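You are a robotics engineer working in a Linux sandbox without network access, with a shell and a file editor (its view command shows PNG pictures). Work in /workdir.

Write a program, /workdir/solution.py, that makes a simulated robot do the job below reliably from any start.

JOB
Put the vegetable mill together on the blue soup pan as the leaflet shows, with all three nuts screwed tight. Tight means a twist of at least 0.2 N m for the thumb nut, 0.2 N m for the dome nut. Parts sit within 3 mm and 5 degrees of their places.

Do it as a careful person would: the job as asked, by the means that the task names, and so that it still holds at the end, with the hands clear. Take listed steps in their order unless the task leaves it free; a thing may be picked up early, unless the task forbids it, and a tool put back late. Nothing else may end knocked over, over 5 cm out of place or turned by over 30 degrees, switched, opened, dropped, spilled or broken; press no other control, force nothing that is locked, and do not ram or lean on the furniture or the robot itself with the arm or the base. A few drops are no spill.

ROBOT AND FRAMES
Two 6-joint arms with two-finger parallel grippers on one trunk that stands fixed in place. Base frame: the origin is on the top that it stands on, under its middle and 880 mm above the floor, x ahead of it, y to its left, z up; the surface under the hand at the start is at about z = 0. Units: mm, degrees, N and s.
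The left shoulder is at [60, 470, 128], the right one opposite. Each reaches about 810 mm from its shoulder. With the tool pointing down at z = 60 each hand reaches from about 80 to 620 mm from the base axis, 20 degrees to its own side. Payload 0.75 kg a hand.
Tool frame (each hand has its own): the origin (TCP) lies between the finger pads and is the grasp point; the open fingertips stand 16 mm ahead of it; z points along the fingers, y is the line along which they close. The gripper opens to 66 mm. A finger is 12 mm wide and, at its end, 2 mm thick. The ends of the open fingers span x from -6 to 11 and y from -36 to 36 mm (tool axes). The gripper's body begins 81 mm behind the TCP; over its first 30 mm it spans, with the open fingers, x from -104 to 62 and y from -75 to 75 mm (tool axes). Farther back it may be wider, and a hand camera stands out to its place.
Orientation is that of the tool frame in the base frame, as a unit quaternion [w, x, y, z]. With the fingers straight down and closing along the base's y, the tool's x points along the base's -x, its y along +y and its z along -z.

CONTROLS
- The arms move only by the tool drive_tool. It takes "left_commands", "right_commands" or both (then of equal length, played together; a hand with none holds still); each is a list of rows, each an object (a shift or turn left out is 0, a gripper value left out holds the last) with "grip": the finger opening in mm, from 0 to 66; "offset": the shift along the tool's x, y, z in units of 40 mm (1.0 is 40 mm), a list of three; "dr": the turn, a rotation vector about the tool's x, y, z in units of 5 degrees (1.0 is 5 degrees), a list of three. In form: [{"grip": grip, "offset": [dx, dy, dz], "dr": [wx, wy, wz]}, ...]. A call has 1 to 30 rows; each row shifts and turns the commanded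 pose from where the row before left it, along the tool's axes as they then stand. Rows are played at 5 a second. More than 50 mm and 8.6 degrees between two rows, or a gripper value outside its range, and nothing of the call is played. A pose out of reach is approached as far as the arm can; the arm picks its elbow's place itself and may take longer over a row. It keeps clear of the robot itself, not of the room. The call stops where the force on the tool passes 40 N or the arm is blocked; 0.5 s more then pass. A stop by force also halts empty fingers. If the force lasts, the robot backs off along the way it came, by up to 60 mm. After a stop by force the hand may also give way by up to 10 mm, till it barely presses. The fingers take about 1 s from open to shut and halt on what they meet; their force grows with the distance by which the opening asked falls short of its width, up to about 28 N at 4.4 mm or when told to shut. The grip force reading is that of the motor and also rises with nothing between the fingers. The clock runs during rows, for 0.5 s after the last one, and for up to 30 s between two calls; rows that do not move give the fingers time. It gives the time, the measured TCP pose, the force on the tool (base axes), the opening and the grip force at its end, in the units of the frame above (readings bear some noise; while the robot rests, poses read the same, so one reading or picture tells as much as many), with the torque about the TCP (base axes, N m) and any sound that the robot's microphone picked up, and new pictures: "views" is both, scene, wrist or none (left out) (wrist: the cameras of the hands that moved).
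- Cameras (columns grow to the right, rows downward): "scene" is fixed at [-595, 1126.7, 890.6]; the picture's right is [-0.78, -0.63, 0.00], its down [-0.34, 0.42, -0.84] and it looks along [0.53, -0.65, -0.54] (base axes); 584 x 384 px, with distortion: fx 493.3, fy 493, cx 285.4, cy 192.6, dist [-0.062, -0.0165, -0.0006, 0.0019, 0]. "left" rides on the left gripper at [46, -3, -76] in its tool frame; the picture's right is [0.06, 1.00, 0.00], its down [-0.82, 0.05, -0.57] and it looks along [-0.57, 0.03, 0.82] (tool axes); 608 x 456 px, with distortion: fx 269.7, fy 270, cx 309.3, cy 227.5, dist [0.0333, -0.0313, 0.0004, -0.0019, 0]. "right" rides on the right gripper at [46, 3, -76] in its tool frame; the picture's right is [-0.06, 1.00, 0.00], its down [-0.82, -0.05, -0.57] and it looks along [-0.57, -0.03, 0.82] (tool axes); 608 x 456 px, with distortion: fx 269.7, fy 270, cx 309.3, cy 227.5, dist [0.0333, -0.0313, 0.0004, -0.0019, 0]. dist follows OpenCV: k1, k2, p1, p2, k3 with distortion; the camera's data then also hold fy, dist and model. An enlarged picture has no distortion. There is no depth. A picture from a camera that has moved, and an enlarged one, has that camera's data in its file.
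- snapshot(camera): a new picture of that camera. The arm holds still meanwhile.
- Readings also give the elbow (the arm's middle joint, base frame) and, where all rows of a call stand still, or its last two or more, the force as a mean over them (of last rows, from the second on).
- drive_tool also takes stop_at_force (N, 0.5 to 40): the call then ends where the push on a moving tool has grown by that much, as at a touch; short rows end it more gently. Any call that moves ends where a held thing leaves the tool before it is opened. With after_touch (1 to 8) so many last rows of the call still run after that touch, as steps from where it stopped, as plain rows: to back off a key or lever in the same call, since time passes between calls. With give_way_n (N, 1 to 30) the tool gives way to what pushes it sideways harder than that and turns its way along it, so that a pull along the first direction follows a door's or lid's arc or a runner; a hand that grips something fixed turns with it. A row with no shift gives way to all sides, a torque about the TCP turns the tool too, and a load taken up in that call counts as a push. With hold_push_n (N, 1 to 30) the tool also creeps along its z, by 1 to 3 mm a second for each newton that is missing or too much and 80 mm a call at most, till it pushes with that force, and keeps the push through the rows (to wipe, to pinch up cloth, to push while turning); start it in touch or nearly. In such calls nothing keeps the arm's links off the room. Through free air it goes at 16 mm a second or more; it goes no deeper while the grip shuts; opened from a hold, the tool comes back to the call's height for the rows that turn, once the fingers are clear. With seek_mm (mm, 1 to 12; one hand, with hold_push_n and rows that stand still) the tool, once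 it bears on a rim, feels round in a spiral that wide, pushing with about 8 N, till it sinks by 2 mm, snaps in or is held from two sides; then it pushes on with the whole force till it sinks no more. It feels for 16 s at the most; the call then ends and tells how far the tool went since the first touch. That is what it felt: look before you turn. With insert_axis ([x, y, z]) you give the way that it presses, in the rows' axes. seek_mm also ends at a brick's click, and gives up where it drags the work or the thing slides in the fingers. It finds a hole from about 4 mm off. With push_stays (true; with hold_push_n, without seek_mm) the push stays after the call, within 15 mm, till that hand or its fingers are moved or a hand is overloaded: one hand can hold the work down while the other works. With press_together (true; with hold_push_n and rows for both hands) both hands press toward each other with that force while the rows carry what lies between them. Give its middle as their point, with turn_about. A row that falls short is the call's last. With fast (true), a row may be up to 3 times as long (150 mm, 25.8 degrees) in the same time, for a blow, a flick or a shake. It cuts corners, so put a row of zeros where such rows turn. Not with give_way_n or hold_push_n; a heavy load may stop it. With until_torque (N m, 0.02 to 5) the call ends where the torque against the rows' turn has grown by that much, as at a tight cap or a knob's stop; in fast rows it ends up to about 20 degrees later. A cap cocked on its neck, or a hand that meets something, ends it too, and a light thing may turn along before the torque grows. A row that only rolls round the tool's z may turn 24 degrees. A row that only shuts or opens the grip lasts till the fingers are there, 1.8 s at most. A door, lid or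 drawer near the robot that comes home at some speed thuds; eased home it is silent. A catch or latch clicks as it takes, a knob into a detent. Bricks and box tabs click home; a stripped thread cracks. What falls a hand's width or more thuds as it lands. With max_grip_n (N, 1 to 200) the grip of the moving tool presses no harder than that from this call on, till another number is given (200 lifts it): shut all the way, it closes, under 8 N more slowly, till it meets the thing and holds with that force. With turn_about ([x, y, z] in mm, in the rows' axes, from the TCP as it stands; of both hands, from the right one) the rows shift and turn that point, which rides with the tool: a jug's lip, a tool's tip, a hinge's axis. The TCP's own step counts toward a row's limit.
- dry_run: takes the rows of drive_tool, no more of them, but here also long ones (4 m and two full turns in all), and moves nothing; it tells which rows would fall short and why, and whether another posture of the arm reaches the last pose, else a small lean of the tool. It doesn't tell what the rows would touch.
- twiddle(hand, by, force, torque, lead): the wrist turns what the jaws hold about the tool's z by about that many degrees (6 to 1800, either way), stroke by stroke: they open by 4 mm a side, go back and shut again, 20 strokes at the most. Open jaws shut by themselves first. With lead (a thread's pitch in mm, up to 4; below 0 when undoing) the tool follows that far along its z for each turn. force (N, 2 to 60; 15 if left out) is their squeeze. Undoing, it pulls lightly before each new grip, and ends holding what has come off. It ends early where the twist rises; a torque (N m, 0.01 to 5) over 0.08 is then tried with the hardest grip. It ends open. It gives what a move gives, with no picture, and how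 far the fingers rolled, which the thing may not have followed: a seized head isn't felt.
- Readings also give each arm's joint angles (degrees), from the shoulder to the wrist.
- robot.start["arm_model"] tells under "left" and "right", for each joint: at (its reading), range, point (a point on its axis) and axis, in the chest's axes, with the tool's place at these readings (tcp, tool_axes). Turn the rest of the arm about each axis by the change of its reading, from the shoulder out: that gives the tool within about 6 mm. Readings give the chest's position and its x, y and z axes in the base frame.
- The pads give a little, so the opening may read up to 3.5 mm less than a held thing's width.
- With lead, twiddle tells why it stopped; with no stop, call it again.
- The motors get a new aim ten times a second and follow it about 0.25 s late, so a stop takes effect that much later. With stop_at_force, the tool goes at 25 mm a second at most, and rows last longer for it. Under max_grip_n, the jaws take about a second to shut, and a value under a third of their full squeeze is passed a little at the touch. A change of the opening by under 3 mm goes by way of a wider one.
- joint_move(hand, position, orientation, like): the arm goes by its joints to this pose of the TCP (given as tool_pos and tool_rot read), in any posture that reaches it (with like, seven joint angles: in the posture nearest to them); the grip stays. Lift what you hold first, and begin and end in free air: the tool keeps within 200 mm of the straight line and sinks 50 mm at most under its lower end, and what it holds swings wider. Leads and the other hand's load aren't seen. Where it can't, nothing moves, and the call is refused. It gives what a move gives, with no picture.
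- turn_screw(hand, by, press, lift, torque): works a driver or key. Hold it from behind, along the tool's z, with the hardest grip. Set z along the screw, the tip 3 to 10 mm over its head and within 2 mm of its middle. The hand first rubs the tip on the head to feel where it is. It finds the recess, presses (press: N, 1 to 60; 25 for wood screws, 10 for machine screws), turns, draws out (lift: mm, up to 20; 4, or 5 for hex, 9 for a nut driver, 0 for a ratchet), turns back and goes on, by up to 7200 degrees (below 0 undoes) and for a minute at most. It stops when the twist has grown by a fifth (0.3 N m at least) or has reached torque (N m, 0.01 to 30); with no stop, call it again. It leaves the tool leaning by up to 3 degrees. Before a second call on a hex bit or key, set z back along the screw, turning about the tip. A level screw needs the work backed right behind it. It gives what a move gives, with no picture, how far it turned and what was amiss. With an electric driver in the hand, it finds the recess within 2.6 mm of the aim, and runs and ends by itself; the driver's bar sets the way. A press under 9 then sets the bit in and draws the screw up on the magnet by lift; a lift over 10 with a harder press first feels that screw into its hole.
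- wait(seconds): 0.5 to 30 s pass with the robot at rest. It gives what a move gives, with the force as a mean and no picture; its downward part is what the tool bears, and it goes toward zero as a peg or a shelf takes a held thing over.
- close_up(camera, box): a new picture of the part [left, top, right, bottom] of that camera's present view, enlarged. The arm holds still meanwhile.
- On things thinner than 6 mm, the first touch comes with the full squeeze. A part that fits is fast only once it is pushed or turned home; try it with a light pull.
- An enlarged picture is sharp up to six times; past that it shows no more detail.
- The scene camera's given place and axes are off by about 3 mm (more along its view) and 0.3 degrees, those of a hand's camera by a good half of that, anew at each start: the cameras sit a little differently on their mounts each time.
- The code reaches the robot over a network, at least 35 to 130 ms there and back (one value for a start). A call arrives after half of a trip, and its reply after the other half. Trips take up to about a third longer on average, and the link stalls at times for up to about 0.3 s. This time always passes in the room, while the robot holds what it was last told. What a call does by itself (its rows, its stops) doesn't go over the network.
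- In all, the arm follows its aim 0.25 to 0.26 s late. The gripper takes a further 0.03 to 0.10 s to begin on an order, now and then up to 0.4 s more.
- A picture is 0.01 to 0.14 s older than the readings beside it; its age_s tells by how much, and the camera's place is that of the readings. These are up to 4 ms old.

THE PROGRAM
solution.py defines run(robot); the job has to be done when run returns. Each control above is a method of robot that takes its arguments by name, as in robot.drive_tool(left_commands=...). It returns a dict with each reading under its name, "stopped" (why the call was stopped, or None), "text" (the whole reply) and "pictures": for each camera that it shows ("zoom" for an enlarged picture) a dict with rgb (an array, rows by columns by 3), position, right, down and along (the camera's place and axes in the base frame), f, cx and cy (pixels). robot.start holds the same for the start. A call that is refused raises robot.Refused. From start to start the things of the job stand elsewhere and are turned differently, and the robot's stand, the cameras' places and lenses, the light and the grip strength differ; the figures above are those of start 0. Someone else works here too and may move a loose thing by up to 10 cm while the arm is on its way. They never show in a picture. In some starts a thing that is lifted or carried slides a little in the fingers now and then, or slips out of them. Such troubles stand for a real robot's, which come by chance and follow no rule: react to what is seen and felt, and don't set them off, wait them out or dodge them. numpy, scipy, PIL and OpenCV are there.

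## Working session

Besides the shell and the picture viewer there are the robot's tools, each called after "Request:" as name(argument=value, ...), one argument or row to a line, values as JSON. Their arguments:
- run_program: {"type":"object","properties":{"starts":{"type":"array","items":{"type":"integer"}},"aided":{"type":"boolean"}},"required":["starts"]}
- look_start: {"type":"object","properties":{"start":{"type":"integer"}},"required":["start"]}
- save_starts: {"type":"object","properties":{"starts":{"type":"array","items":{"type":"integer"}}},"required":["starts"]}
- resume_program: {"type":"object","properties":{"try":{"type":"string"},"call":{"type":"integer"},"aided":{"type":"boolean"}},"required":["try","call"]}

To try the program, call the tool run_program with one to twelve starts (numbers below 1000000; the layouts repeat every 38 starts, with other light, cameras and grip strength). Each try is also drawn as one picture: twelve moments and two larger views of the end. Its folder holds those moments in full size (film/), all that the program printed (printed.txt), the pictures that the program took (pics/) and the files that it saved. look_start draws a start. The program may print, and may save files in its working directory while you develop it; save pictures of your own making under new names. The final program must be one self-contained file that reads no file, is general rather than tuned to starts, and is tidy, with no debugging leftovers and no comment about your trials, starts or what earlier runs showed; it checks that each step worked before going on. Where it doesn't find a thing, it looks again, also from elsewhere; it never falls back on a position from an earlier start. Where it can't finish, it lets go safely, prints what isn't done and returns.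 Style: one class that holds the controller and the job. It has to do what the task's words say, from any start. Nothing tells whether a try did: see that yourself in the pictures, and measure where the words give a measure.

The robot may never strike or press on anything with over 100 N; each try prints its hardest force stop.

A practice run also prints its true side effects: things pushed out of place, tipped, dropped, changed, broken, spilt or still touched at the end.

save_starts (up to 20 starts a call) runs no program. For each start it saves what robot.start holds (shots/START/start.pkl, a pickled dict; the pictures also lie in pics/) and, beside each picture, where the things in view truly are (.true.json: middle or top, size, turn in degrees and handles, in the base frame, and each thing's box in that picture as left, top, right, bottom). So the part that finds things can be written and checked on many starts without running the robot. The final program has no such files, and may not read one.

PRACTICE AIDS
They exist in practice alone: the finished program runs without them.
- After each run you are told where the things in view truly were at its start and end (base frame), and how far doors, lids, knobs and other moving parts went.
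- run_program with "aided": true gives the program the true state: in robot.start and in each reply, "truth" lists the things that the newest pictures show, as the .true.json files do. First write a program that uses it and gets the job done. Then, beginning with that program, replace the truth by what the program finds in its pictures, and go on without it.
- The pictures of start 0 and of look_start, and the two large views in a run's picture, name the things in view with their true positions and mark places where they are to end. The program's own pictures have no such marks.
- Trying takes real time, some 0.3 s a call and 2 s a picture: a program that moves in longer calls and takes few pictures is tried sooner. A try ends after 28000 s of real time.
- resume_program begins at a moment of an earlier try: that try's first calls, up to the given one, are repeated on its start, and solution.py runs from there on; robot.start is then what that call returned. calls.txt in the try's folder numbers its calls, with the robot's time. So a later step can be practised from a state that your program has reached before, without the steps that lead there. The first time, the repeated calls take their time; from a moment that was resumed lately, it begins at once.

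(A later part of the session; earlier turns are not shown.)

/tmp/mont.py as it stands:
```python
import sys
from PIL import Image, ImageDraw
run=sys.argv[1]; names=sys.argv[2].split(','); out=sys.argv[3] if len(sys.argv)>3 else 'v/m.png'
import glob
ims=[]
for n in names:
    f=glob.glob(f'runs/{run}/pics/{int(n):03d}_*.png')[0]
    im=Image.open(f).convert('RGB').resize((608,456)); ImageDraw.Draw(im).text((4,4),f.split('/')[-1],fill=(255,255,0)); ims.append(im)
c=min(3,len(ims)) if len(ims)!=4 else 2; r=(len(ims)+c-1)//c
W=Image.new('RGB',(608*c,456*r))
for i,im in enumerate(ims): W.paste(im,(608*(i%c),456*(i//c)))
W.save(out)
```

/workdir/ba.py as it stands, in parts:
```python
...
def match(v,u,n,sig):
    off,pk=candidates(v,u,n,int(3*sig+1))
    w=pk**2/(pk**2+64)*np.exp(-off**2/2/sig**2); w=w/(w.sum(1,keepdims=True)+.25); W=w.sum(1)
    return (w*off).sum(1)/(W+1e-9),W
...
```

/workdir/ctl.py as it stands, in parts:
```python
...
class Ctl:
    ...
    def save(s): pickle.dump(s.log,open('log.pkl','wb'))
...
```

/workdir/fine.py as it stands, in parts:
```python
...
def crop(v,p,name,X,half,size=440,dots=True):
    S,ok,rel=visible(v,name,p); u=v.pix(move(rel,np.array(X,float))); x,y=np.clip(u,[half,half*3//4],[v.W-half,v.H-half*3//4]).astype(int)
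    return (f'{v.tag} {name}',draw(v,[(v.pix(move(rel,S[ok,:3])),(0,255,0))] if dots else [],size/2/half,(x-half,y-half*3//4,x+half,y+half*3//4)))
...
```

View /workdir/v/m.png

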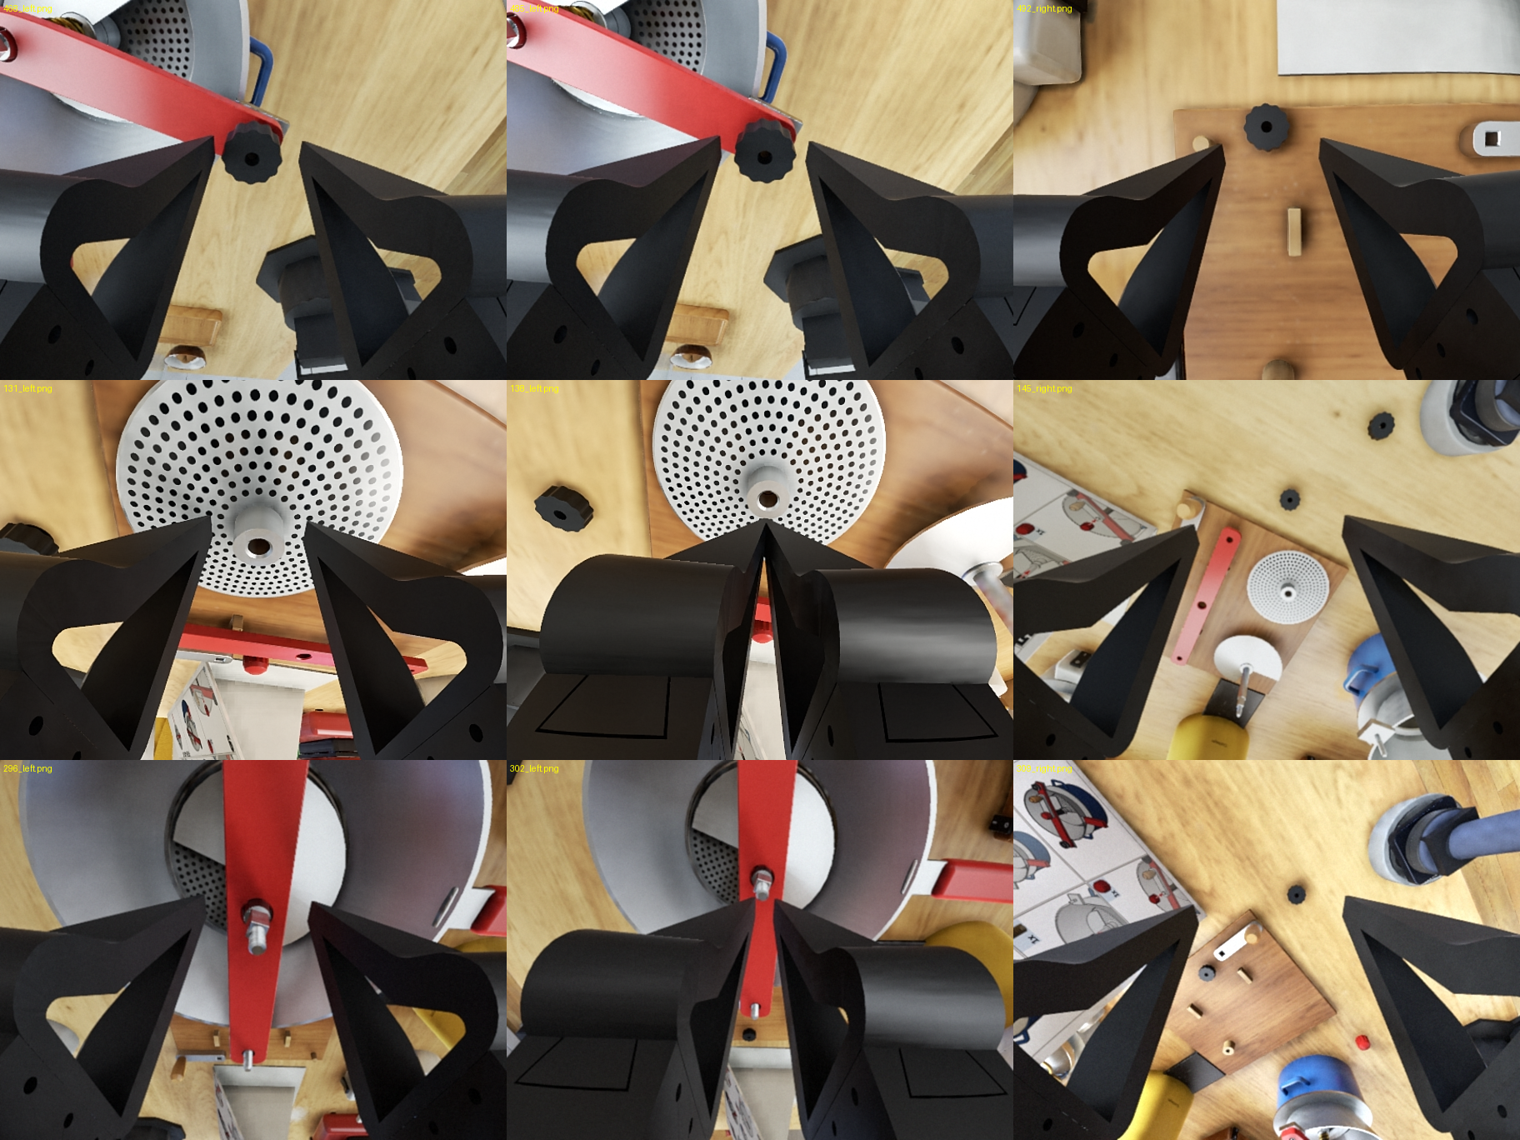

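View /workdir/runs/053_start214/film.png

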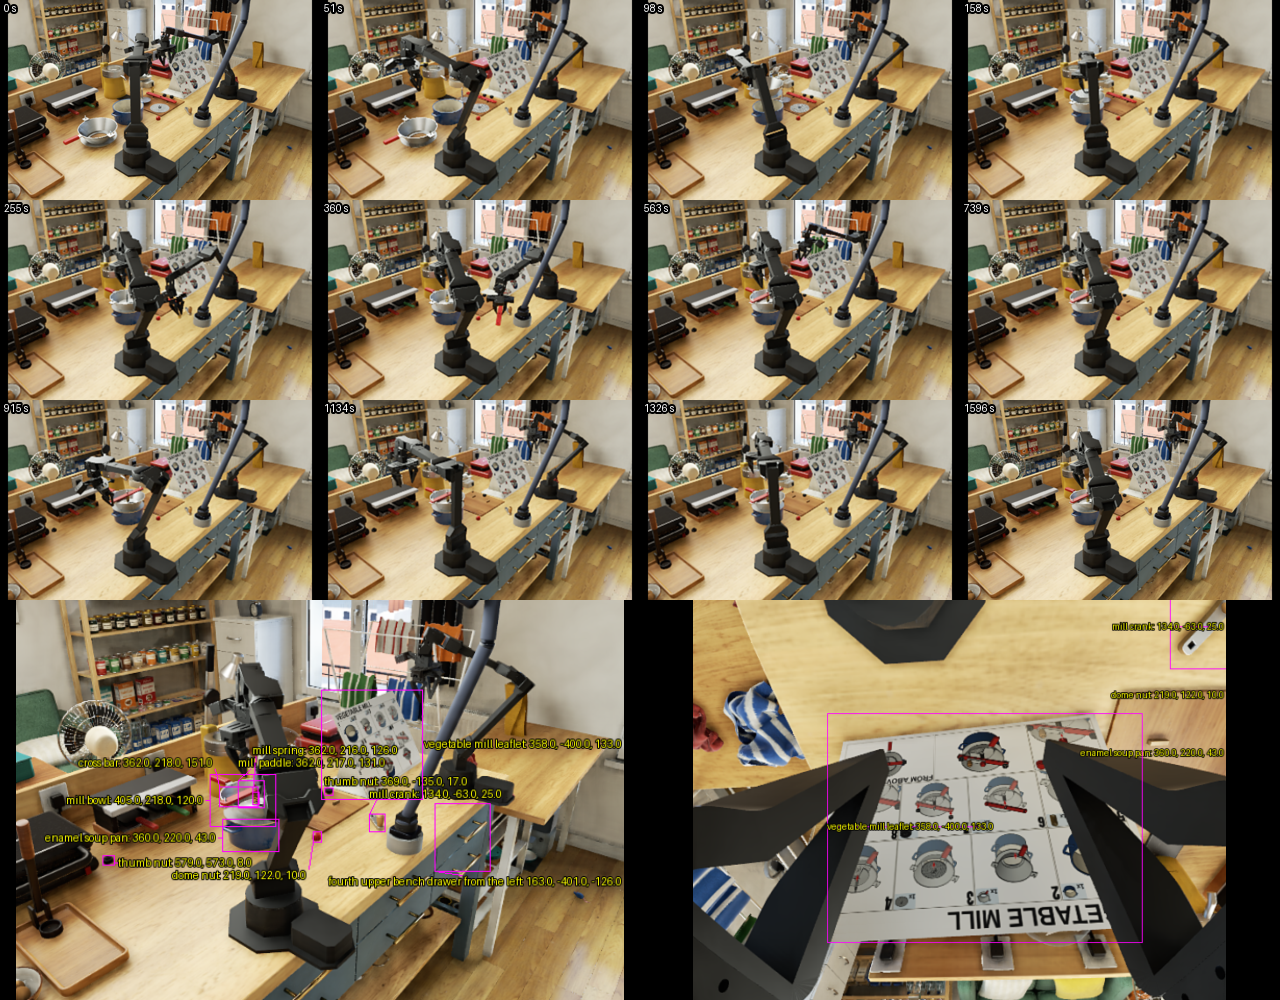

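View /workdir/runs/053_start211/film.png

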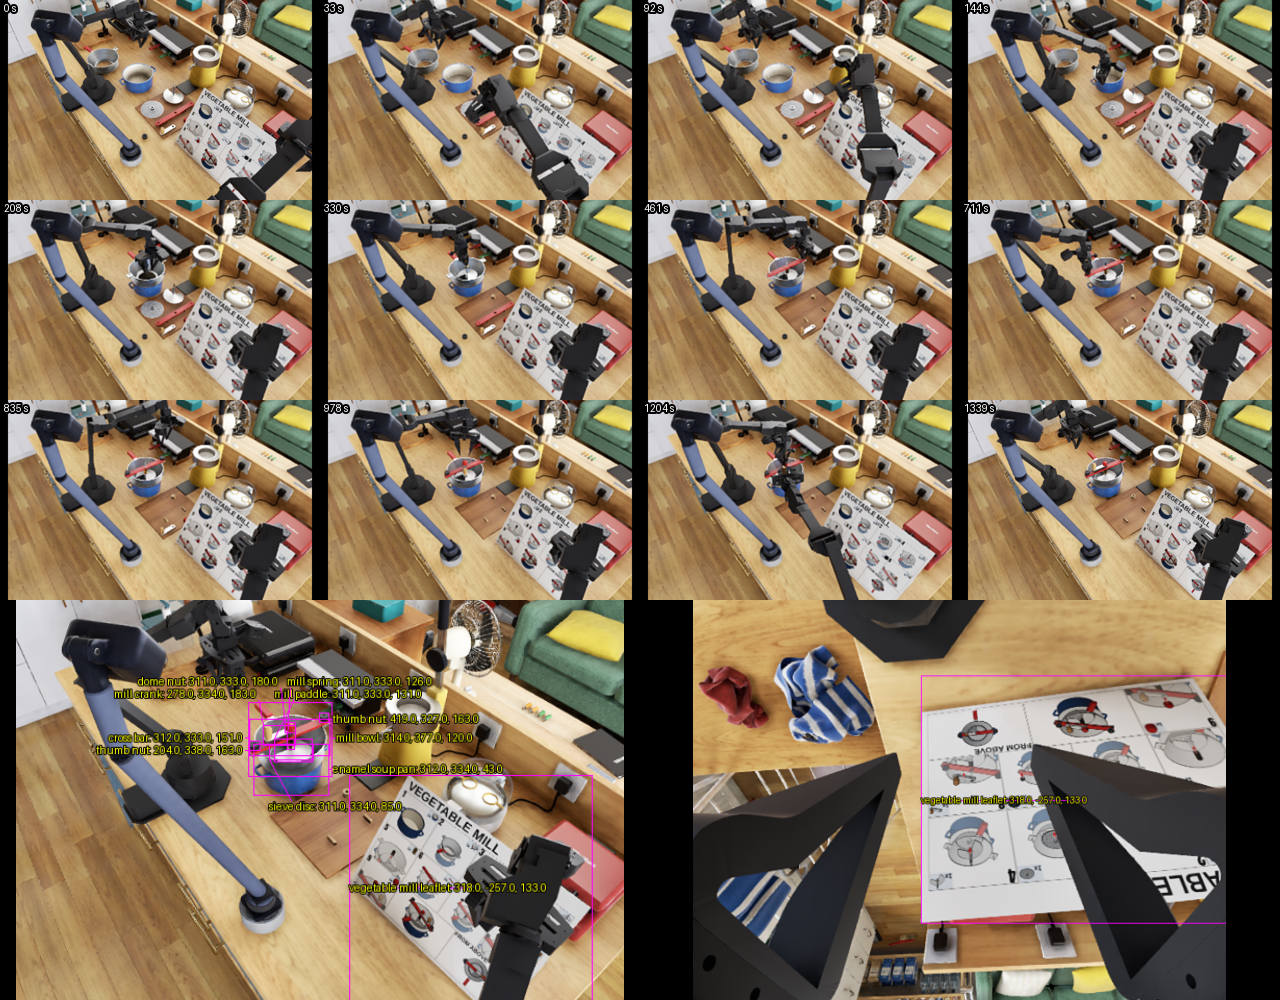

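```bash
cd /workdir && python3 - <<'E'
import glob,re
run='053_start211'
L=[l.split() for l in open(f'runs/{run}/calls.txt')]
pics=sorted((int(re.match(r'(\d+)',f.split('/')[-1]).group(1)),f.split('/')[-1]) for f in glob.glob(f'runs/{run}/pics/*.png'))[3:]
pc=[(int(l[0]),l[1]) for l in L if l[3] in('snapshot','close_up')]
for (c,t),(n,f) in zip(pc,pics):
    if 95<float(t)<200 and 'zoom' not in f: print(c,t,f,end='; ')
E
```

```text
63 96.3 077_right.png; 66 100.7 081_right.png; 71 116.2 088_left.png; 74 127.1 092_left.png; 77 131.2 095_left.png; 80 136.0 099_left.png; 83 142.8 102_left.png; 85 144.1 105_left.png; 87 145.3 107_left.png; 91 148.4 111_left.png; 93 151.0 113_left.png; 95 152.3 116_left.png; 98 156.2 119_left.png; 102 165.8 124_left.png; 104 167.2 126_left.png; 106 168.3 128_left.png; 112 174.0 135_left.png; 114 180.5 137_left.png; 116 182.5 139_left.png; 118 184.2 142_left.png; 129 192.7 153_left.png; 133 198.0 158_left.png; 
```

```bash
cd /workdir && python3 /tmp/mont.py 053_start211 99,102,105,107,111,113,116,119,124 v/m.png && python3 -c "
from PIL import Image
Image.open('v/m.png').resize((1520,1140)).save('v/m.png')"; sed -n '80,103p' runs/053_start211/calls.txt | tr '\n' ';'
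```

```text
80 136.0 s snapshot;81 140.9 s drive_tool;82 142.7 s drive_tool;83 142.8 s snapshot;84 144.0 s drive_tool;85 144.1 s snapshot;86 145.2 s drive_tool;87 145.3 s snapshot;88 146.2 s drive_tool;89 147.0 s drive_tool;90 148.4 s drive_tool;91 148.4 s snapshot;92 150.8 s drive_tool;93 151.0 s snapshot;94 152.2 s drive_tool;95 152.3 s snapshot;96 154.8 s drive_tool;97 156.1 s drive_tool;98 156.2 s snapshot;99 157.5 s drive_tool;100 164.2 s drive_tool;101 165.7 s drive_tool;102 165.8 s snapshot;103 167.1 s drive_tool;
```

View /workdir/v/m.png

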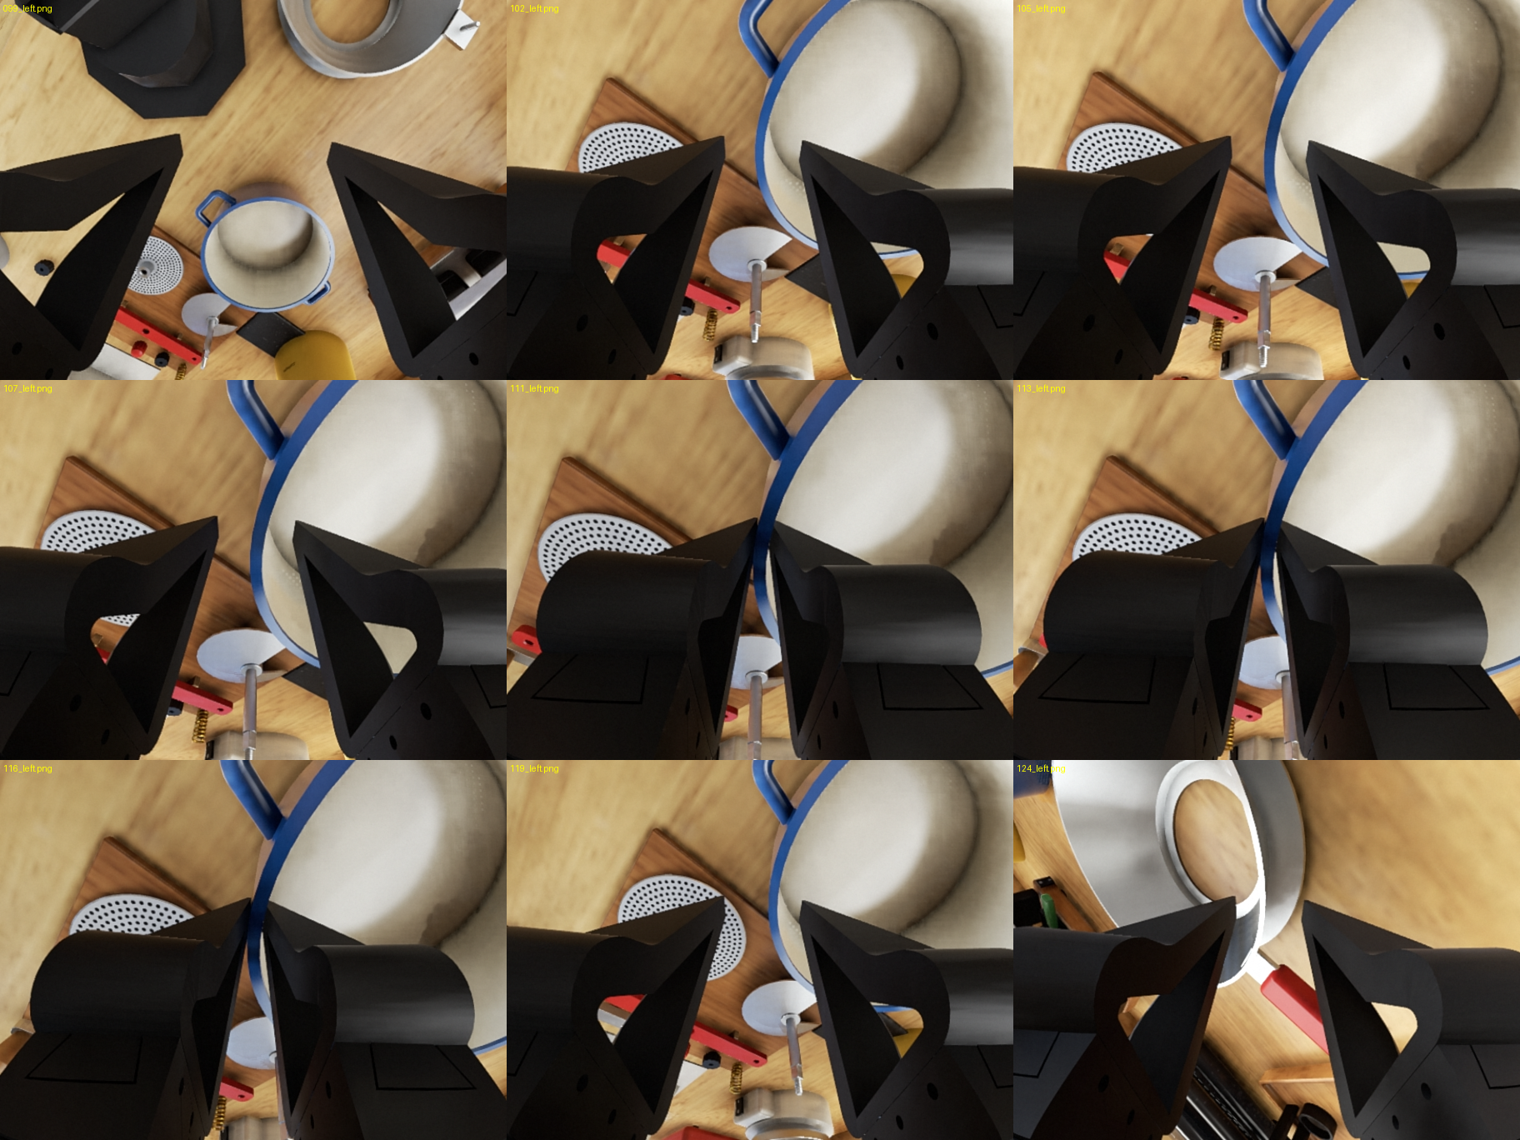

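```bash
cd /workdir && python3 /tmp/mont.py 053_start211 81,88,92,95 v/m.png; sed -n '66,80p' runs/053_start211/calls.txt | tr '\n' ';'; python3 - <<'E'
from PIL import Image
import glob
fs=sorted(glob.glob('/workdir/runs/053_start211/film/*.png'))[:5]
W=Image.new('RGB',(5*360,400))
for i,f in enumerate(fs):
    im=Image.open(f); print(f, im.size)
    W.paste(im.crop((190,90,370,290)).resize((360,400),Image.LANCZOS),(360*i,0))
W.save('/workdir/v/m2.png')
E
```

```text
66 100.7 s snapshot;67 102.7 s drive_tool;68 109.3 s drive_tool;69 111.2 s drive_tool;70 116.2 s drive_tool;71 116.2 s snapshot;72 121.3 s drive_tool;73 127.1 s drive_tool;74 127.1 s snapshot;75 129.4 s drive_tool;76 131.2 s drive_tool;77 131.2 s snapshot;78 133.1 s drive_tool;79 135.8 s drive_tool;80 136.0 s snapshot;/workdir/runs/053_start211/film/00_0s.png (640, 400)
/workdir/runs/053_start211/film/01_33s.png (640, 400)
/workdir/runs/053_start211/film/02_92s.png (640, 400)
/workdir/runs/053_start211/film/03_144s.png (640, 400)
/workdir/runs/053_start211/film/04_208s.png (640, 400)
```

View /workdir/v/m.png

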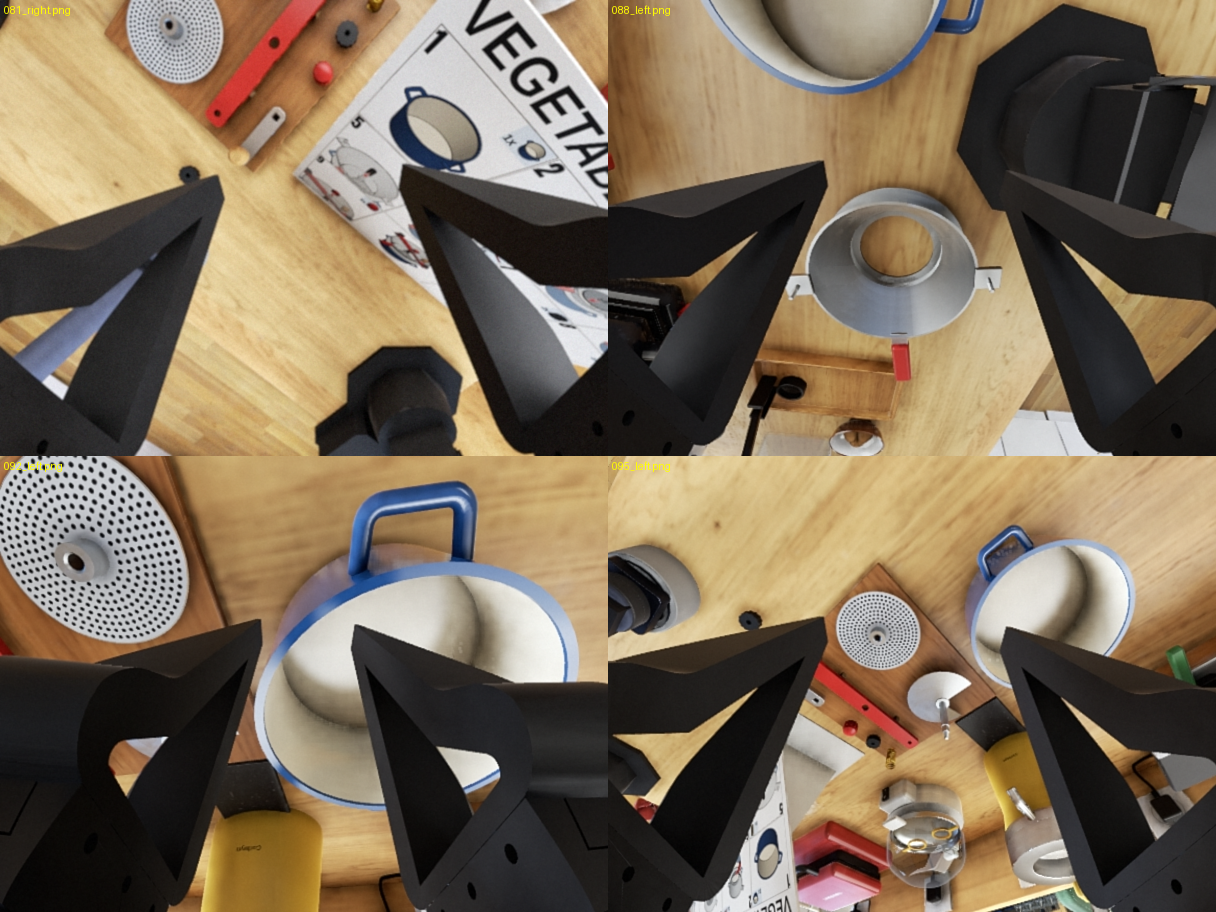

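View /workdir/v/m2.png

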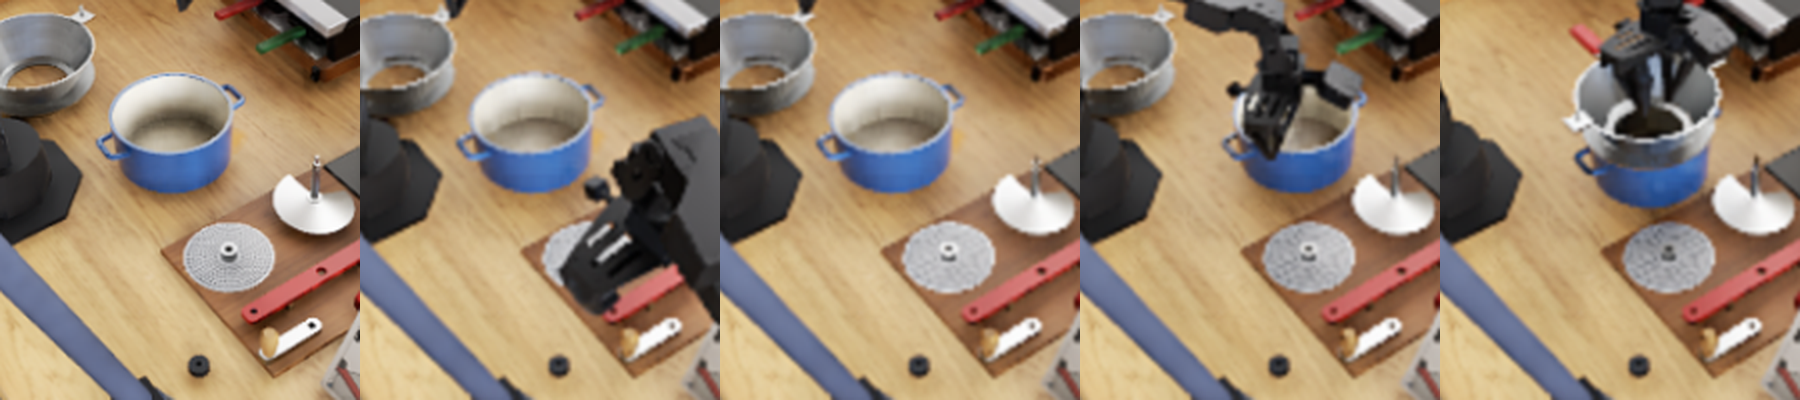

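```bash
cd /workdir; for r in runs/04[0-9]_* runs/050_*; do f=$r/out.txt; [ -f $f ] || continue; grep -n "left the tool" $f | cut -d: -f1 | while read n; do echo "$r: $(head -$n $f | grep -i -E 'pick|move ' | tail -1 | cut -c1-90) || $(sed -n ${n}p $f | cut -c1-70)"; done; done; grep -h -E "is not where it was|not found|missed" runs/04[4-9]_*/printed.txt runs/05[03]_*/printed.txt | sort | uniq -c | sort -rn | head -20; sed -n '/^LOOKS/,/^}/p' src/c_vision.py src/b_shapes.py; grep -n -A22 "^def proposals" src/c_vision.py
```

```text
runs/046_start57:  || 75   TEXT left joints allow a turn about the tool's z of: [150.0, -190
runs/046_start57:  || 75 TROUBLE stopped in row 9 (left hand): the held thing left the tool;
runs/048_start87:  || 589   TEXT left joints allow a turn about the tool's z of: [130.0, -21
runs/048_start87:  || 589 TROUBLE stopped in row 1 (left hand): the held thing left the tool
runs/049_start116:  || 53   TEXT left joints allow a turn about the tool's z of: [150.0, -190
runs/049_start116:  || 53 TROUBLE stopped in row 14 (left hand): the held thing left the tool
runs/049_start151:  || 179   TEXT left joints allow a turn about the tool's z of: [140.0, -20
runs/049_start151:  || 179 TROUBLE stopped in row 8 (left hand): the held thing left the tool
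runs/050_start155:  || 285   TEXT left joints allow a turn about the tool's z of: [230.0, -11
runs/050_start155:  || 285 TROUBLE stopped in row 9 (left hand): the held thing left the tool
runs/050_start169:  || 138   TEXT right joints allow a turn about the tool's z of: [170.0, -1
runs/050_start169:  || 138 TROUBLE stopped in row 7 (right hand): the held thing left the too
runs/050_start177:  || 266   TEXT left joints allow a turn about the tool's z of: [230.0, -11
runs/050_start177:  || 266 TROUBLE stopped in row 8 (left hand): the held thing left the tool
runs/050_start180:  || 327   TEXT right joints allow a turn about the tool's z of: [150.0, -2
runs/050_start180:  || 327 TROUBLE stopped in row 10 (right hand): the held thing left the to
     13 Setback: the nut 1 was not found.
      8 Setback: the crank is not where it was.
      8 Setback: the bowl is not where it was.
      7 Setback: the pan was not found.
      6 Setback: the nut 1 is not where it was.
      5 Setback: the nut 2 is not where it was.
      4 Setback: the spring is not where it was.
      4 Setback: the paddle was not found.
      3 Setback: the spring was not found.
      2 Setback: the pan is not where it was.
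      2 Setback: the fingers missed the dome.
      2 Setback: the bar is not where it was.
      1 Setback: the paddle is not where it was.
      1 Setback: the fingers missed the spring.
      1 Setback: the fingers missed the nut 2.
      1 Setback: the fingers missed the bar.
      1 Setback: the dome is not where it was.
      1 Setback: the disc is not where it was.
LOOKS = {
    'disc': looks(1, .6, ('grey', circle(53, 3), circle(68, 3)), ('dotted', circle(36, 3), ()), size=55, rest=(3, 3)),
    'pan': looks(30, .45, ('blue', circle(85, 85, 24), circle(70, 85)), ('grey', circle(72, 85), circle(102, 85)),
                 *[('blue', dots(s * 109, (-14, 0, 14), 69), dots(s * 105, (-38, 38), 69)) for s in BOTH],
                 period=180, size=85, rest=(.2, .15)),
    'bowl': looks(60, .45, ('grey', circle(89, 64), np.vstack([circle(108, 70, 6, span=(a, a + 140)) for a in (20, 200)])),
                  ('grey', dots((-116, 116), (-7, 7), 74), dots((-116, 116), (-25, 25), 74)),
                  ('red', dots(0, (-175, -160, -145, -130, -120), 72), dots((-24, 24), (-170, -130), 72)), size=95),
    'bar': looks(45, .5, ('red', dots(range(-90, 91, 20), 0, 8), dots(range(-90, 91, 30), (-22, 22), 8)),
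                 *[('red', dots(s * 116, (-6, 6), 8), dots(s * 132, (-6, 6), 8)) for s in BOTH],
                 period=180, size=60, rest=(10, 2)),
    'board': looks(45, .25, *[('brown', *(dots(range(-120, 121, 30), s * y, 9) for y in (116, 137))) for s in BOTH],
                   ('brown', *(dots((-x, x), range(-110, 111, 44), 9) for x in (128, 149))),
                   period=180, size=125, rest=(.3, .2)),
    'paddle': looks(36, .45, ('grey', blade(48, 4), blade(65, 4)), ('dotted', (), blade(36, 4, 8)),
                    ('grey', np.r_[dots(-10, (-30, -45), 4), dots((30, 45), 10, 24)], circle(40, 12, 4, span=(-70, -20))),
                    size=50, rest=(3, 5)),
    'leaflet': looks(1, 0, *[('grey', inside @ PAGE.T, outside @ PAGE.T) for inside, outside in (
        (dots(range(-198, 0, 22), 14, 0), dots(range(-198, 0, 22), -14, 0)),
        (dots(-199, range(15, 200, 30), 0), dots(-226, range(15, 200, 30), 0)),
        (dots(-199, (15, 30), 0), dots(-226, (5, 20), 0)),
        (dots(range(-180, 0, 40), (70, 140), 0), dots(range(-180, 0, 40), -45, 0)))], size=60, rest=(1, .5)),
    'crank': looks(36, .7, ('grey', dots((10, 20, 30, 40), (-4, 4), 10), dots((0, 15, 30, 45), (-20, 20), 8)),
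                   ('grey', dots((-8, 48), (-4, 4), 10), np.r_[dots(-22, (-4, 4), 8), dots(KNOB, 0, 30), dots(KNOB, 0, 46)]),
                   size=25, rest=(1, 2)),
    'dome': looks(1, .75, ('red', circle(6, 18, 6), ()), ('red', (), circle(23, 10, 12))),
    'spring': looks(1, .65, ('brass', np.vstack([circle(4, z, 4) for z in (12, 22, 32)]), circle(24, 20, 12))),
    'nut 1': looks(1, .8, ('black', circle(8, 15, 6), ()), ('black', (), circle(22, 10, 12))),
}
LOOKS['nut 2'] = LOOKS['nut 1']
SPOTTED = [name for name in LOOKS if name != 'leaflet']


def proposals(view, eye, look, height):
    """The poses, standing at that height, at which the picture's colours suit the look best."""
    cell, half, slant = (3, 153, 1.9) if look.size < 80 else (5, 110, 2.8)
    rim = 2 + int(max(norm(p[:2]) for cue in look.cues for p in (*cue[1], *cue[2])) / cell)
    axis = np.arange(-half - rim, half + rim + 1) * cell
    ground = np.stack(np.meshgrid(axis + eye[0, 3], axis + eye[1, 3], [0.], indexing='ij'), -1)[:, :, 0]
    levels, layers = {}, {}

    def layer(colour, z):
        if z not in levels:
            points = carry(inv(eye), ground + [0, 0, z])
            near = (points[..., 2] > 20) & (norm(points, axis=2) < min(680, slant * (eye[2, 3] - z)))
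            levels[z] = np.where(near[..., None], pixels(view, points), -9).astype('f4')
        if (colour, z) not in layers:
            layers[colour, z] = cv2.remap(view.colours[colour], levels[z], None, cv2.INTER_LINEAR)
        return layers[colour, z]

    def mean(colour, points, yaw):
        total = np.zeros((2 * half + 1,) * 2, 'f4')
        for x, y, z in carry(upright(yaw=yaw), points):
            i, j = rim + round(x / cell), rim + round(y / cell)
            total += layer(colour, height + 6 * round(z / 6))[i:i + 2 * half + 1, j:j + 2 * half + 1]
        return total / len(points)

    found = []
    for yaw in look.yaws:
        cues = np.array([np.mean([sign * mean(colour, points, yaw) for sign, points in zip(BOTH, sets) if len(points)], 0)
                         for colour, *sets in look.cues])
        score = cv2.GaussianBlur((cues.min(0) + cues.mean(0)) / 2, (0, 0), .7)
        for i, j in np.argwhere((score == cv2.dilate(score, np.ones((9, 9)))) & (cues.min(0) > .12) & (score > .2)):
            found.append((score[i, j], *ground[rim + i, rim + j, :2], yaw))
    kept = []
    for score, x, y, yaw in sorted(found, reverse=True):
        if all(np.hypot(x - u, y - v) > look.size or abs(wrapped(yaw - w, look.period)) > 50 for _, u, v, w in kept):
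            kept.append((score, x, y, yaw))
    return [(score, upright(x, y, height, yaw)) for score, x, y, yaw in kept[:20]]


# ---------------------------------------------------------------- shapes
# An edge is an array of points with their tangents. A tube (end, radius, end, radius, samples) shows two edges
# that depend on the eye. Skins (cone bands) and blocks (convex, as planes) hide what lies behind them.

def curve(points):
    tangents = points[2:] - points[:-2]
    return np.c_[points[1:-1], tangents / norm(tangents, axis=1, keepdims=True)]


def ring(radius, z, count, x=0, span=(0, 360), flute=0, rise=0):
    share = (np.arange(-1, count + 1) + .5) / count
    angle = rad(span[0] + share * (span[1] - span[0]))
    radius = radius - flute * np.cos(12 * angle)
    return curve(np.c_[x + radius * np.cos(angle), radius * np.sin(angle), z + rise * share])


def line(a, b, count):
    return curve(np.linspace(a, b, count + 2))


def oblong(x0, x1, y0, y1, z, along_x, along_y, corner=0):
    return np.vstack([line((x0 + corner, y, z), (x1 - corner, y, z), along_x) for y in (y0, y1)]
                     + [line((x, y0 + corner, z), (x, y1 - corner, z), along_y) for x in (x0, x1)])


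def post(r0, z0, r1, z1, count, x=0):
    return (x, 0, z0), r0, (x, 0, z1), r1, count


def flanks(eye, a, ra, b, rb, count):
    a, b = np.array(a, float), np.array(b, float)
    axis = (b - a) / norm(b - a)
    height = (eye - a) @ axis
    out = eye - a - height * axis
    cosine = (ra + (rb - ra) * height / norm(b - a)) / (norm(out) + 1e-6)
    if abs(cosine) > .95:
        return np.zeros((0, 6))
    sides = [(cosine * out + s * np.sqrt(1 - cosine ** 2) * np.cross(axis, out)) / norm(out) for s in (1, -1)]
    return np.vstack([line(a + ra * side, b + rb * side, count) for side in sides])


def lathe(*profile, x=0):
    return [(x, *a, b[0], b[1] + 1e-3) for a, b in zip(profile, profile[1:])]


def box(x0, x1, y0, y1, z0, z1, shrink=.3):
    return np.c_[np.r_[-np.eye(3), np.eye(3)], np.array([-x0, -y0, -z0, x1, y1, z1]) - shrink]


def hull(points, grow=0):
    planes = ConvexHull(points).equations
    return np.c_[planes[:, :3], grow - planes[:, 3]]


def shape(edges, tubes=(), skins=(), blocks=(), filling=()):
    """A thing's model; its cloud is a thin set of points on it for keeping clear of it."""
    edges = np.vstack(edges)
    cloud = np.vstack([edges, *filling, *(flanks(np.array([900, 700, 0.]), *tube) for tube in tubes)])[:, :3]
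    cloud = cloud[np.unique(np.floor(cloud / 6), axis=0, return_index=True)[1]]
    return SimpleNamespace(edges=edges, tubes=tubes, skins=np.array(skins, float), blocks=blocks, cloud=cloud)


def hidden(points, eye, model):
    """Which points the model hides from the eye."""
    distance = norm(eye - points, axis=1, keepdims=True)
    ray = (eye - points) / distance
    points, result = points + ray, np.zeros(len(points), bool)
    with np.errstate(all='ignore'):
        if len(model.skins):
            centre, r0, z0, r1, z1 = model.skins.T
            x, y, z = points[:, :1] - centre, points[:, 1:2], points[:, 2:] - z0
            radius, growth = r0 + (r1 - r0) / (z1 - z0) * z, (r1 - r0) / (z1 - z0) * ray[:, 2:]
            a = ray[:, :1] ** 2 + ray[:, 1:2] ** 2 - growth ** 2
            b = x * ray[:, :1] + y * ray[:, 1:2] - radius * growth
            root = np.sqrt(b * b - a * (x * x + y * y - radius ** 2))
            for way in ((root - b) / a, (-root - b) / a):
                share = (z + way * ray[:, 2:]) / (z1 - z0)
                result |= ((way > 0) & (way < distance) & (share >= 0) & (share <= 1)).any(1)
        for planes in model.blocks:
            slope = ray @ planes[:, :3].T
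            way = (planes[:, 3] - points @ planes[:, :3].T) / slope
            enter, leave = np.where(slope < 0, way, 0).max(1), np.where(slope >= 0, way, 1e9).min(1)
            result |= np.maximum(enter, 0) < np.minimum(leave, distance[:, 0])
    return result


def fingers(opening):
    """The fingers as the hand's camera sees them, in the tool frame."""
    edges, blocks = [], []
    for side in (1, -1):
        tip = np.array([(7.3, .2, 16.5), (-1.4, 0, 16.5), (-22, 5, -52), (7.3, 2, 16.5), (19, 22, -40),
                        (19, 4, -37), (-22, 24, -55), (-25, 6, -60)])
        root = np.array([(x, y, z) for y in (3.5, 27)
                         for x, z in ((19, -36), (25, -40), (27, -47), (20, -58), (-20, -60), (-20, -75), (10, -75))])
        tip, root = [(points + [0, opening / 2, 0]) * [1, side, 1] for points in (tip, root)]
        edges += [line(tip[0], tip[1], 6), line(tip[1], tip[2], 24), line(tip[3], .3 * tip[3] + .7 * tip[4], 16)]
        blocks += [hull(tip, 2), hull(root, 1.7)]
    return shape(edges, blocks=blocks)


def gripper(opening):
    """The room that the gripper takes, as blocks in the tool frame."""
    finger = np.array([(x, opening / 2 + y, z) for z, xs, thick in ((16, (-4, 9), 2.5), (-45, (-22, 27), 25),
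                                                                    (-81, (-22, 22), 28))
                       for x in xs for y in (0, thick)])
    return [hull(finger), hull(finger * [1, -1, 1]), box(-30, 30, -75, 75, -110, -81), box(30, 64, -14, 14, -97, -73),
            box(-104, -30, -24, 24, -140, -81), box(-35, 35, -35, 35, -235, -110)]


# Each part has its origin at its foot, on its axis; that of the crank is under its square hole.
BOTH = (1, -1)
STUD, KNOB, BAR_EDGE = 108, 66.5, 8
NUTS = ('nut 1', 'nut 2')
PAGE = np.array([[1, 0, 0], [0, .5, -.866], [0, .866, .5]])
SHAPES = {
    'pan': shape(
        [ring(87.8, 85, 120), ring(82.7, 85, 120), ring(83.4, 6, 60)],
        [post(83.2, 10, 86.7, 75, 14)] + [((s * 108.8, -15, 68.6), 4.2, (s * 108.8, 15, 68.6), 4.2, 12) for s in BOTH]
        + [((s * 90, t * 23, 67.7), 4.2, (s * 106, t * 20, 67.6), 4.2, 6) for s in BOTH for t in BOTH],
        lathe((0, 3), (80.2, 3), (83, 83.5), (87.2, 83.5), (82.2, 0)),
        filling=[ring(85, z, 60) for z in (30, 58)]),
    'bowl': shape(
        [ring(98.1, 70, 120), ring(94.8, 70, 120), ring(49.8, 2.9, 80), ring(61.1, 11.9, 60), ring(92.2, 14.7, 80)]
        + [oblong(x, x + 30, -13.9, 13.9, 74.1, 10, 10) for x in (93, -123)]
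        + [ring(2.2, 94, 6, s * STUD) for s in BOTH] + [oblong(-11, 11, -184.4, -113, z, 4, 16, 5) for z in (72.6, 61)],
        [post(2.8, 77, 2.8, 92, 6, s * STUD) for s in BOTH],
        lathe((50.3, 0), (50.3, 2.6), (61.4, 2.6), (61.6, 11.6), (95.1, 69.7), (97.6, 69.7), (64.1, 14.4), (91.7, 14.4))
        + [skin for s in BOTH for skin in lathe((2.6, 73), (2.6, 92), x=s * STUD)],
        [box(x, x + 30, -13.9, 13.9, 70, 74.1) for x in (93, -123)] + [box(-11, 11, -184.4, -113, 61, 72.6)],
        [ring(61 + .587 * (z - 12), z, 60) for z in (26, 41, 56)]),
    'board': shape([oblong(-137.5, 137.5, -125, 125, z, 40, 40, 4) for z in (9, 0)],
                   blocks=[box(-137.3, 137.3, -124.8, 124.8, 0, 8.8)]),
    'leaflet': shape(
        [oblong(-210, 210, 2, 308, 0, 40, 30) @ np.kron(np.eye(2), PAGE.T)],
        blocks=[hull([PAGE @ (x, y, z) for x in (-209, 209) for y in (1, 296) for z in (-.5, -3)])],
        filling=[line((x, -9, -15), (x, 162, 281), 17) for x in range(-210, 211, 20)]
        + [line((x, 0, 0), (x, 193, 0), 12) for x in (-210, 210)]),
    'disc': shape([ring(60, 3, 100), ring(11.1, 18, 30), ring(4.2, 18, 20)], [post(11.1, 4, 11.1, 17, 6)],
                  lathe((59.5, 0), (59.5, 2.5), (10.8, 2.5), (10.8, 17.5), (0, 17.5))),
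    'paddle': shape(
        [ring(10.8, 25.5, 24), ring(5.5, 78.4, 16), ring(2.1, 100.5, 6), ring(56, 3.6, 70, span=(-90, -360), rise=20.8),
         line((0, -12, 22), (0, -56, 3.2), 36), line((12, 0, 24.2), (56, 0, 24.4), 36),
         oblong(-3.7, 3.7, -3.7, 3.7, 89, 5, 5)]
        + [line((s * 3.7, t * 3.7, 79.5), (s * 3.7, t * 3.7, 89), 4) for s in BOTH for t in BOTH],
        [post(5.5, 27.5, 5.5, 78.4, 16), post(2.9, 90, 2.9, 98, 5)],
        lathe((10.5, 25.2), (5.2, 25.2), (5.2, 78.1), (0, 78.1), (2.5, 89), (2.5, 99), (0, 99)),
        [box(-3.7, 3.7, -3.7, 3.7, 70, 89)]
        + [hull([rz(rad(-90 - angle)) @ point for angle in range(first, first + 46, 15)
                 for point in ((12, 0, 20), (55, 0, 2 + .077 * angle))]) for first in range(0, 270, 45)],
        [ring(30, 22, 16), ring(4, 0, 4)]),
    'spring': shape([ring(8.35, 35.25, 36, rise=4.75), ring(6.95, 35.25, 30, rise=4.75), ring(8.4, 0, 48, rise=4.75)],
                    [post(8.8, 3, 8.8, 36, 10)], lathe((8, 3), (8, 34))),
    'bar': shape([oblong(-122, 122, -12.9, 12.9, z, 40, 5, 7) for z in (7.7, .3)] + [ring(6.1, 8, 24)]
                 + [ring(3.6, 8, 16, s * STUD) for s in BOTH], blocks=[box(-122, 122, -12.9, 12.9, .5, 7.5)]),
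    'nut': shape([ring(13, z, 48, flute=.45) for z in (16, 5.1)] + [ring(3.1, 16, 16)],
                 skins=lathe((12.5, 5.1), (12.5, 15.7), (0, 15.7))),
    'crank': shape(
        [oblong(-4, 4, -4, 4, 11.1, 5, 5), ring(7.8, 11.1, 12, KNOB), ring(11.4, 44.2, 16, KNOB), ring(7.1, 50, 14, KNOB)]
        + [line((0, s * 10.5, z), (KNOB, s * 10.5, z), 20) for s in BOTH for z in (11.1, 0)]
        + [ring(10.5, z, 10, x, span) for z in (11.1, 0) for x, span in ((-1.8, (90, 270)), (68, (-90, 90)))],
        [post(7.8, 11.1, 11.4, 30, 8, KNOB), post(11.4, 30, 11.4, 44.2, 4, KNOB)],
        lathe((7.5, 11.1), (11.1, 30), (11.1, 44.2), (6.8, 49.7), (0, 49.7), x=KNOB)
        + [skin for x in (-1.8, 68) for skin in lathe((10.1, 0), (10.1, 10.8), (0, 10.8), x=x)],
        [box(0, KNOB, -10.5, 10.5, 0, 11.1)]),
    'dome': shape([ring(12.5, .4, 48, flute=.4), ring(12.4, 13.5, 36), ring(11, 17.3, 36)], [post(12.8, 2, 12.8, 12, 5)],
                  lathe((12, .4), (12, 12.5), (10.7, 17), (0, 17)), filling=[ring(4, 20, 4)]),
}
195:def proposals(view, eye, look, height):
196-    """The poses, standing at that height, at which the picture's colours suit the look best."""
197-    cell, half, slant = (3, 153, 1.9) if look.size < 80 else (5, 110, 2.8)
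198-    rim = 2 + int(max(norm(p[:2]) for cue in look.cues for p in (*cue[1], *cue[2])) / cell)
199-    axis = np.arange(-half - rim, half + rim + 1) * cell
200-    ground = np.stack(np.meshgrid(axis + eye[0, 3], axis + eye[1, 3], [0.], indexing='ij'), -1)[:, :, 0]
201-    levels, layers = {}, {}
202-
203-    def layer(colour, z):
204-        if z not in levels:
205-            points = carry(inv(eye), ground + [0, 0, z])
206-            near = (points[..., 2] > 20) & (norm(points, axis=2) < min(680, slant * (eye[2, 3] - z)))
207-            levels[z] = np.where(near[..., None], pixels(view, points), -9).astype('f4')
208-        if (colour, z) not in layers:
209-            layers[colour, z] = cv2.remap(view.colours[colour], levels[z], None, cv2.INTER_LINEAR)
210-        return layers[colour, z]
211-
212-    def mean(colour, points, yaw):
213-        total = np.zeros((2 * half + 1,) * 2, 'f4')
214-        for x, y, z in carry(upright(yaw=yaw), points):
215-            i, j = rim + round(x / cell), rim + round(y / cell)
216-            total += layer(colour, height + 6 * round(z / 6))[i:i + 2 * half + 1, j:j + 2 * half + 1]
217-        return total / len(points)
```

```bash
cd /workdir && grep -n -i -B1 -A12 "spring\|def .*nut\|def fluted\|def knurl" src/b_shapes.py | head -120; cat build.py | head -60
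```

```text
150-        [ring(30, 22, 16), ring(4, 0, 4)]),
151:    'spring': shape([ring(8.35, 35.25, 36, rise=4.75), ring(6.95, 35.25, 30, rise=4.75), ring(8.4, 0, 48, rise=4.75)],
152-                    [post(8.8, 3, 8.8, 36, 10)], lathe((8, 3), (8, 34))),
153-    'bar': shape([oblong(-122, 122, -12.9, 12.9, z, 40, 5, 7) for z in (7.7, .3)] + [ring(6.1, 8, 24)]
154-                 + [ring(3.6, 8, 16, s * STUD) for s in BOTH], blocks=[box(-122, 122, -12.9, 12.9, .5, 7.5)]),
155-    'nut': shape([ring(13, z, 48, flute=.45) for z in (16, 5.1)] + [ring(3.1, 16, 16)],
156-                 skins=lathe((12.5, 5.1), (12.5, 15.7), (0, 15.7))),
157-    'crank': shape(
158-        [oblong(-4, 4, -4, 4, 11.1, 5, 5), ring(7.8, 11.1, 12, KNOB), ring(11.4, 44.2, 16, KNOB), ring(7.1, 50, 14, KNOB)]
159-        + [line((0, s * 10.5, z), (KNOB, s * 10.5, z), 20) for s in BOTH for z in (11.1, 0)]
160-        + [ring(10.5, z, 10, x, span) for z in (11.1, 0) for x, span in ((-1.8, (90, 270)), (68, (-90, 90)))],
161-        [post(7.8, 11.1, 11.4, 30, 8, KNOB), post(11.4, 30, 11.4, 44.2, 4, KNOB)],
162-        lathe((7.5, 11.1), (11.1, 30), (11.1, 44.2), (6.8, 49.7), (0, 49.7), x=KNOB)
163-        + [skin for x in (-1.8, 68) for skin in lathe((10.1, 0), (10.1, 10.8), (0, 10.8), x=x)],
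import sys
ORDER=('a_geometry','b_shapes','c_vision','c2_parts','d_control','e_looking','f_planning','g_job')
def source():
    out=''
    for f in ORDER:
        t=open(f'/workdir/src/{f}.py').read().rstrip('\n')
        out+=t+('\n\n' if f in('d_control','e_looking','f_planning') else '\n\n\n')
    return out.rstrip('\n')+'\n'
if __name__=='__main__':
    s=source(); open('/workdir/core.py','w').write(s)
    if len(sys.argv)>1 and sys.argv[1]=='final': open('/workdir/solution.py','w').write(s)
    else: open('/workdir/solution.py','w').write(s+'\n\nOPT=dict('+','.join(sys.argv[1:])+')\n'+open('/workdir/harness.py').read())
```

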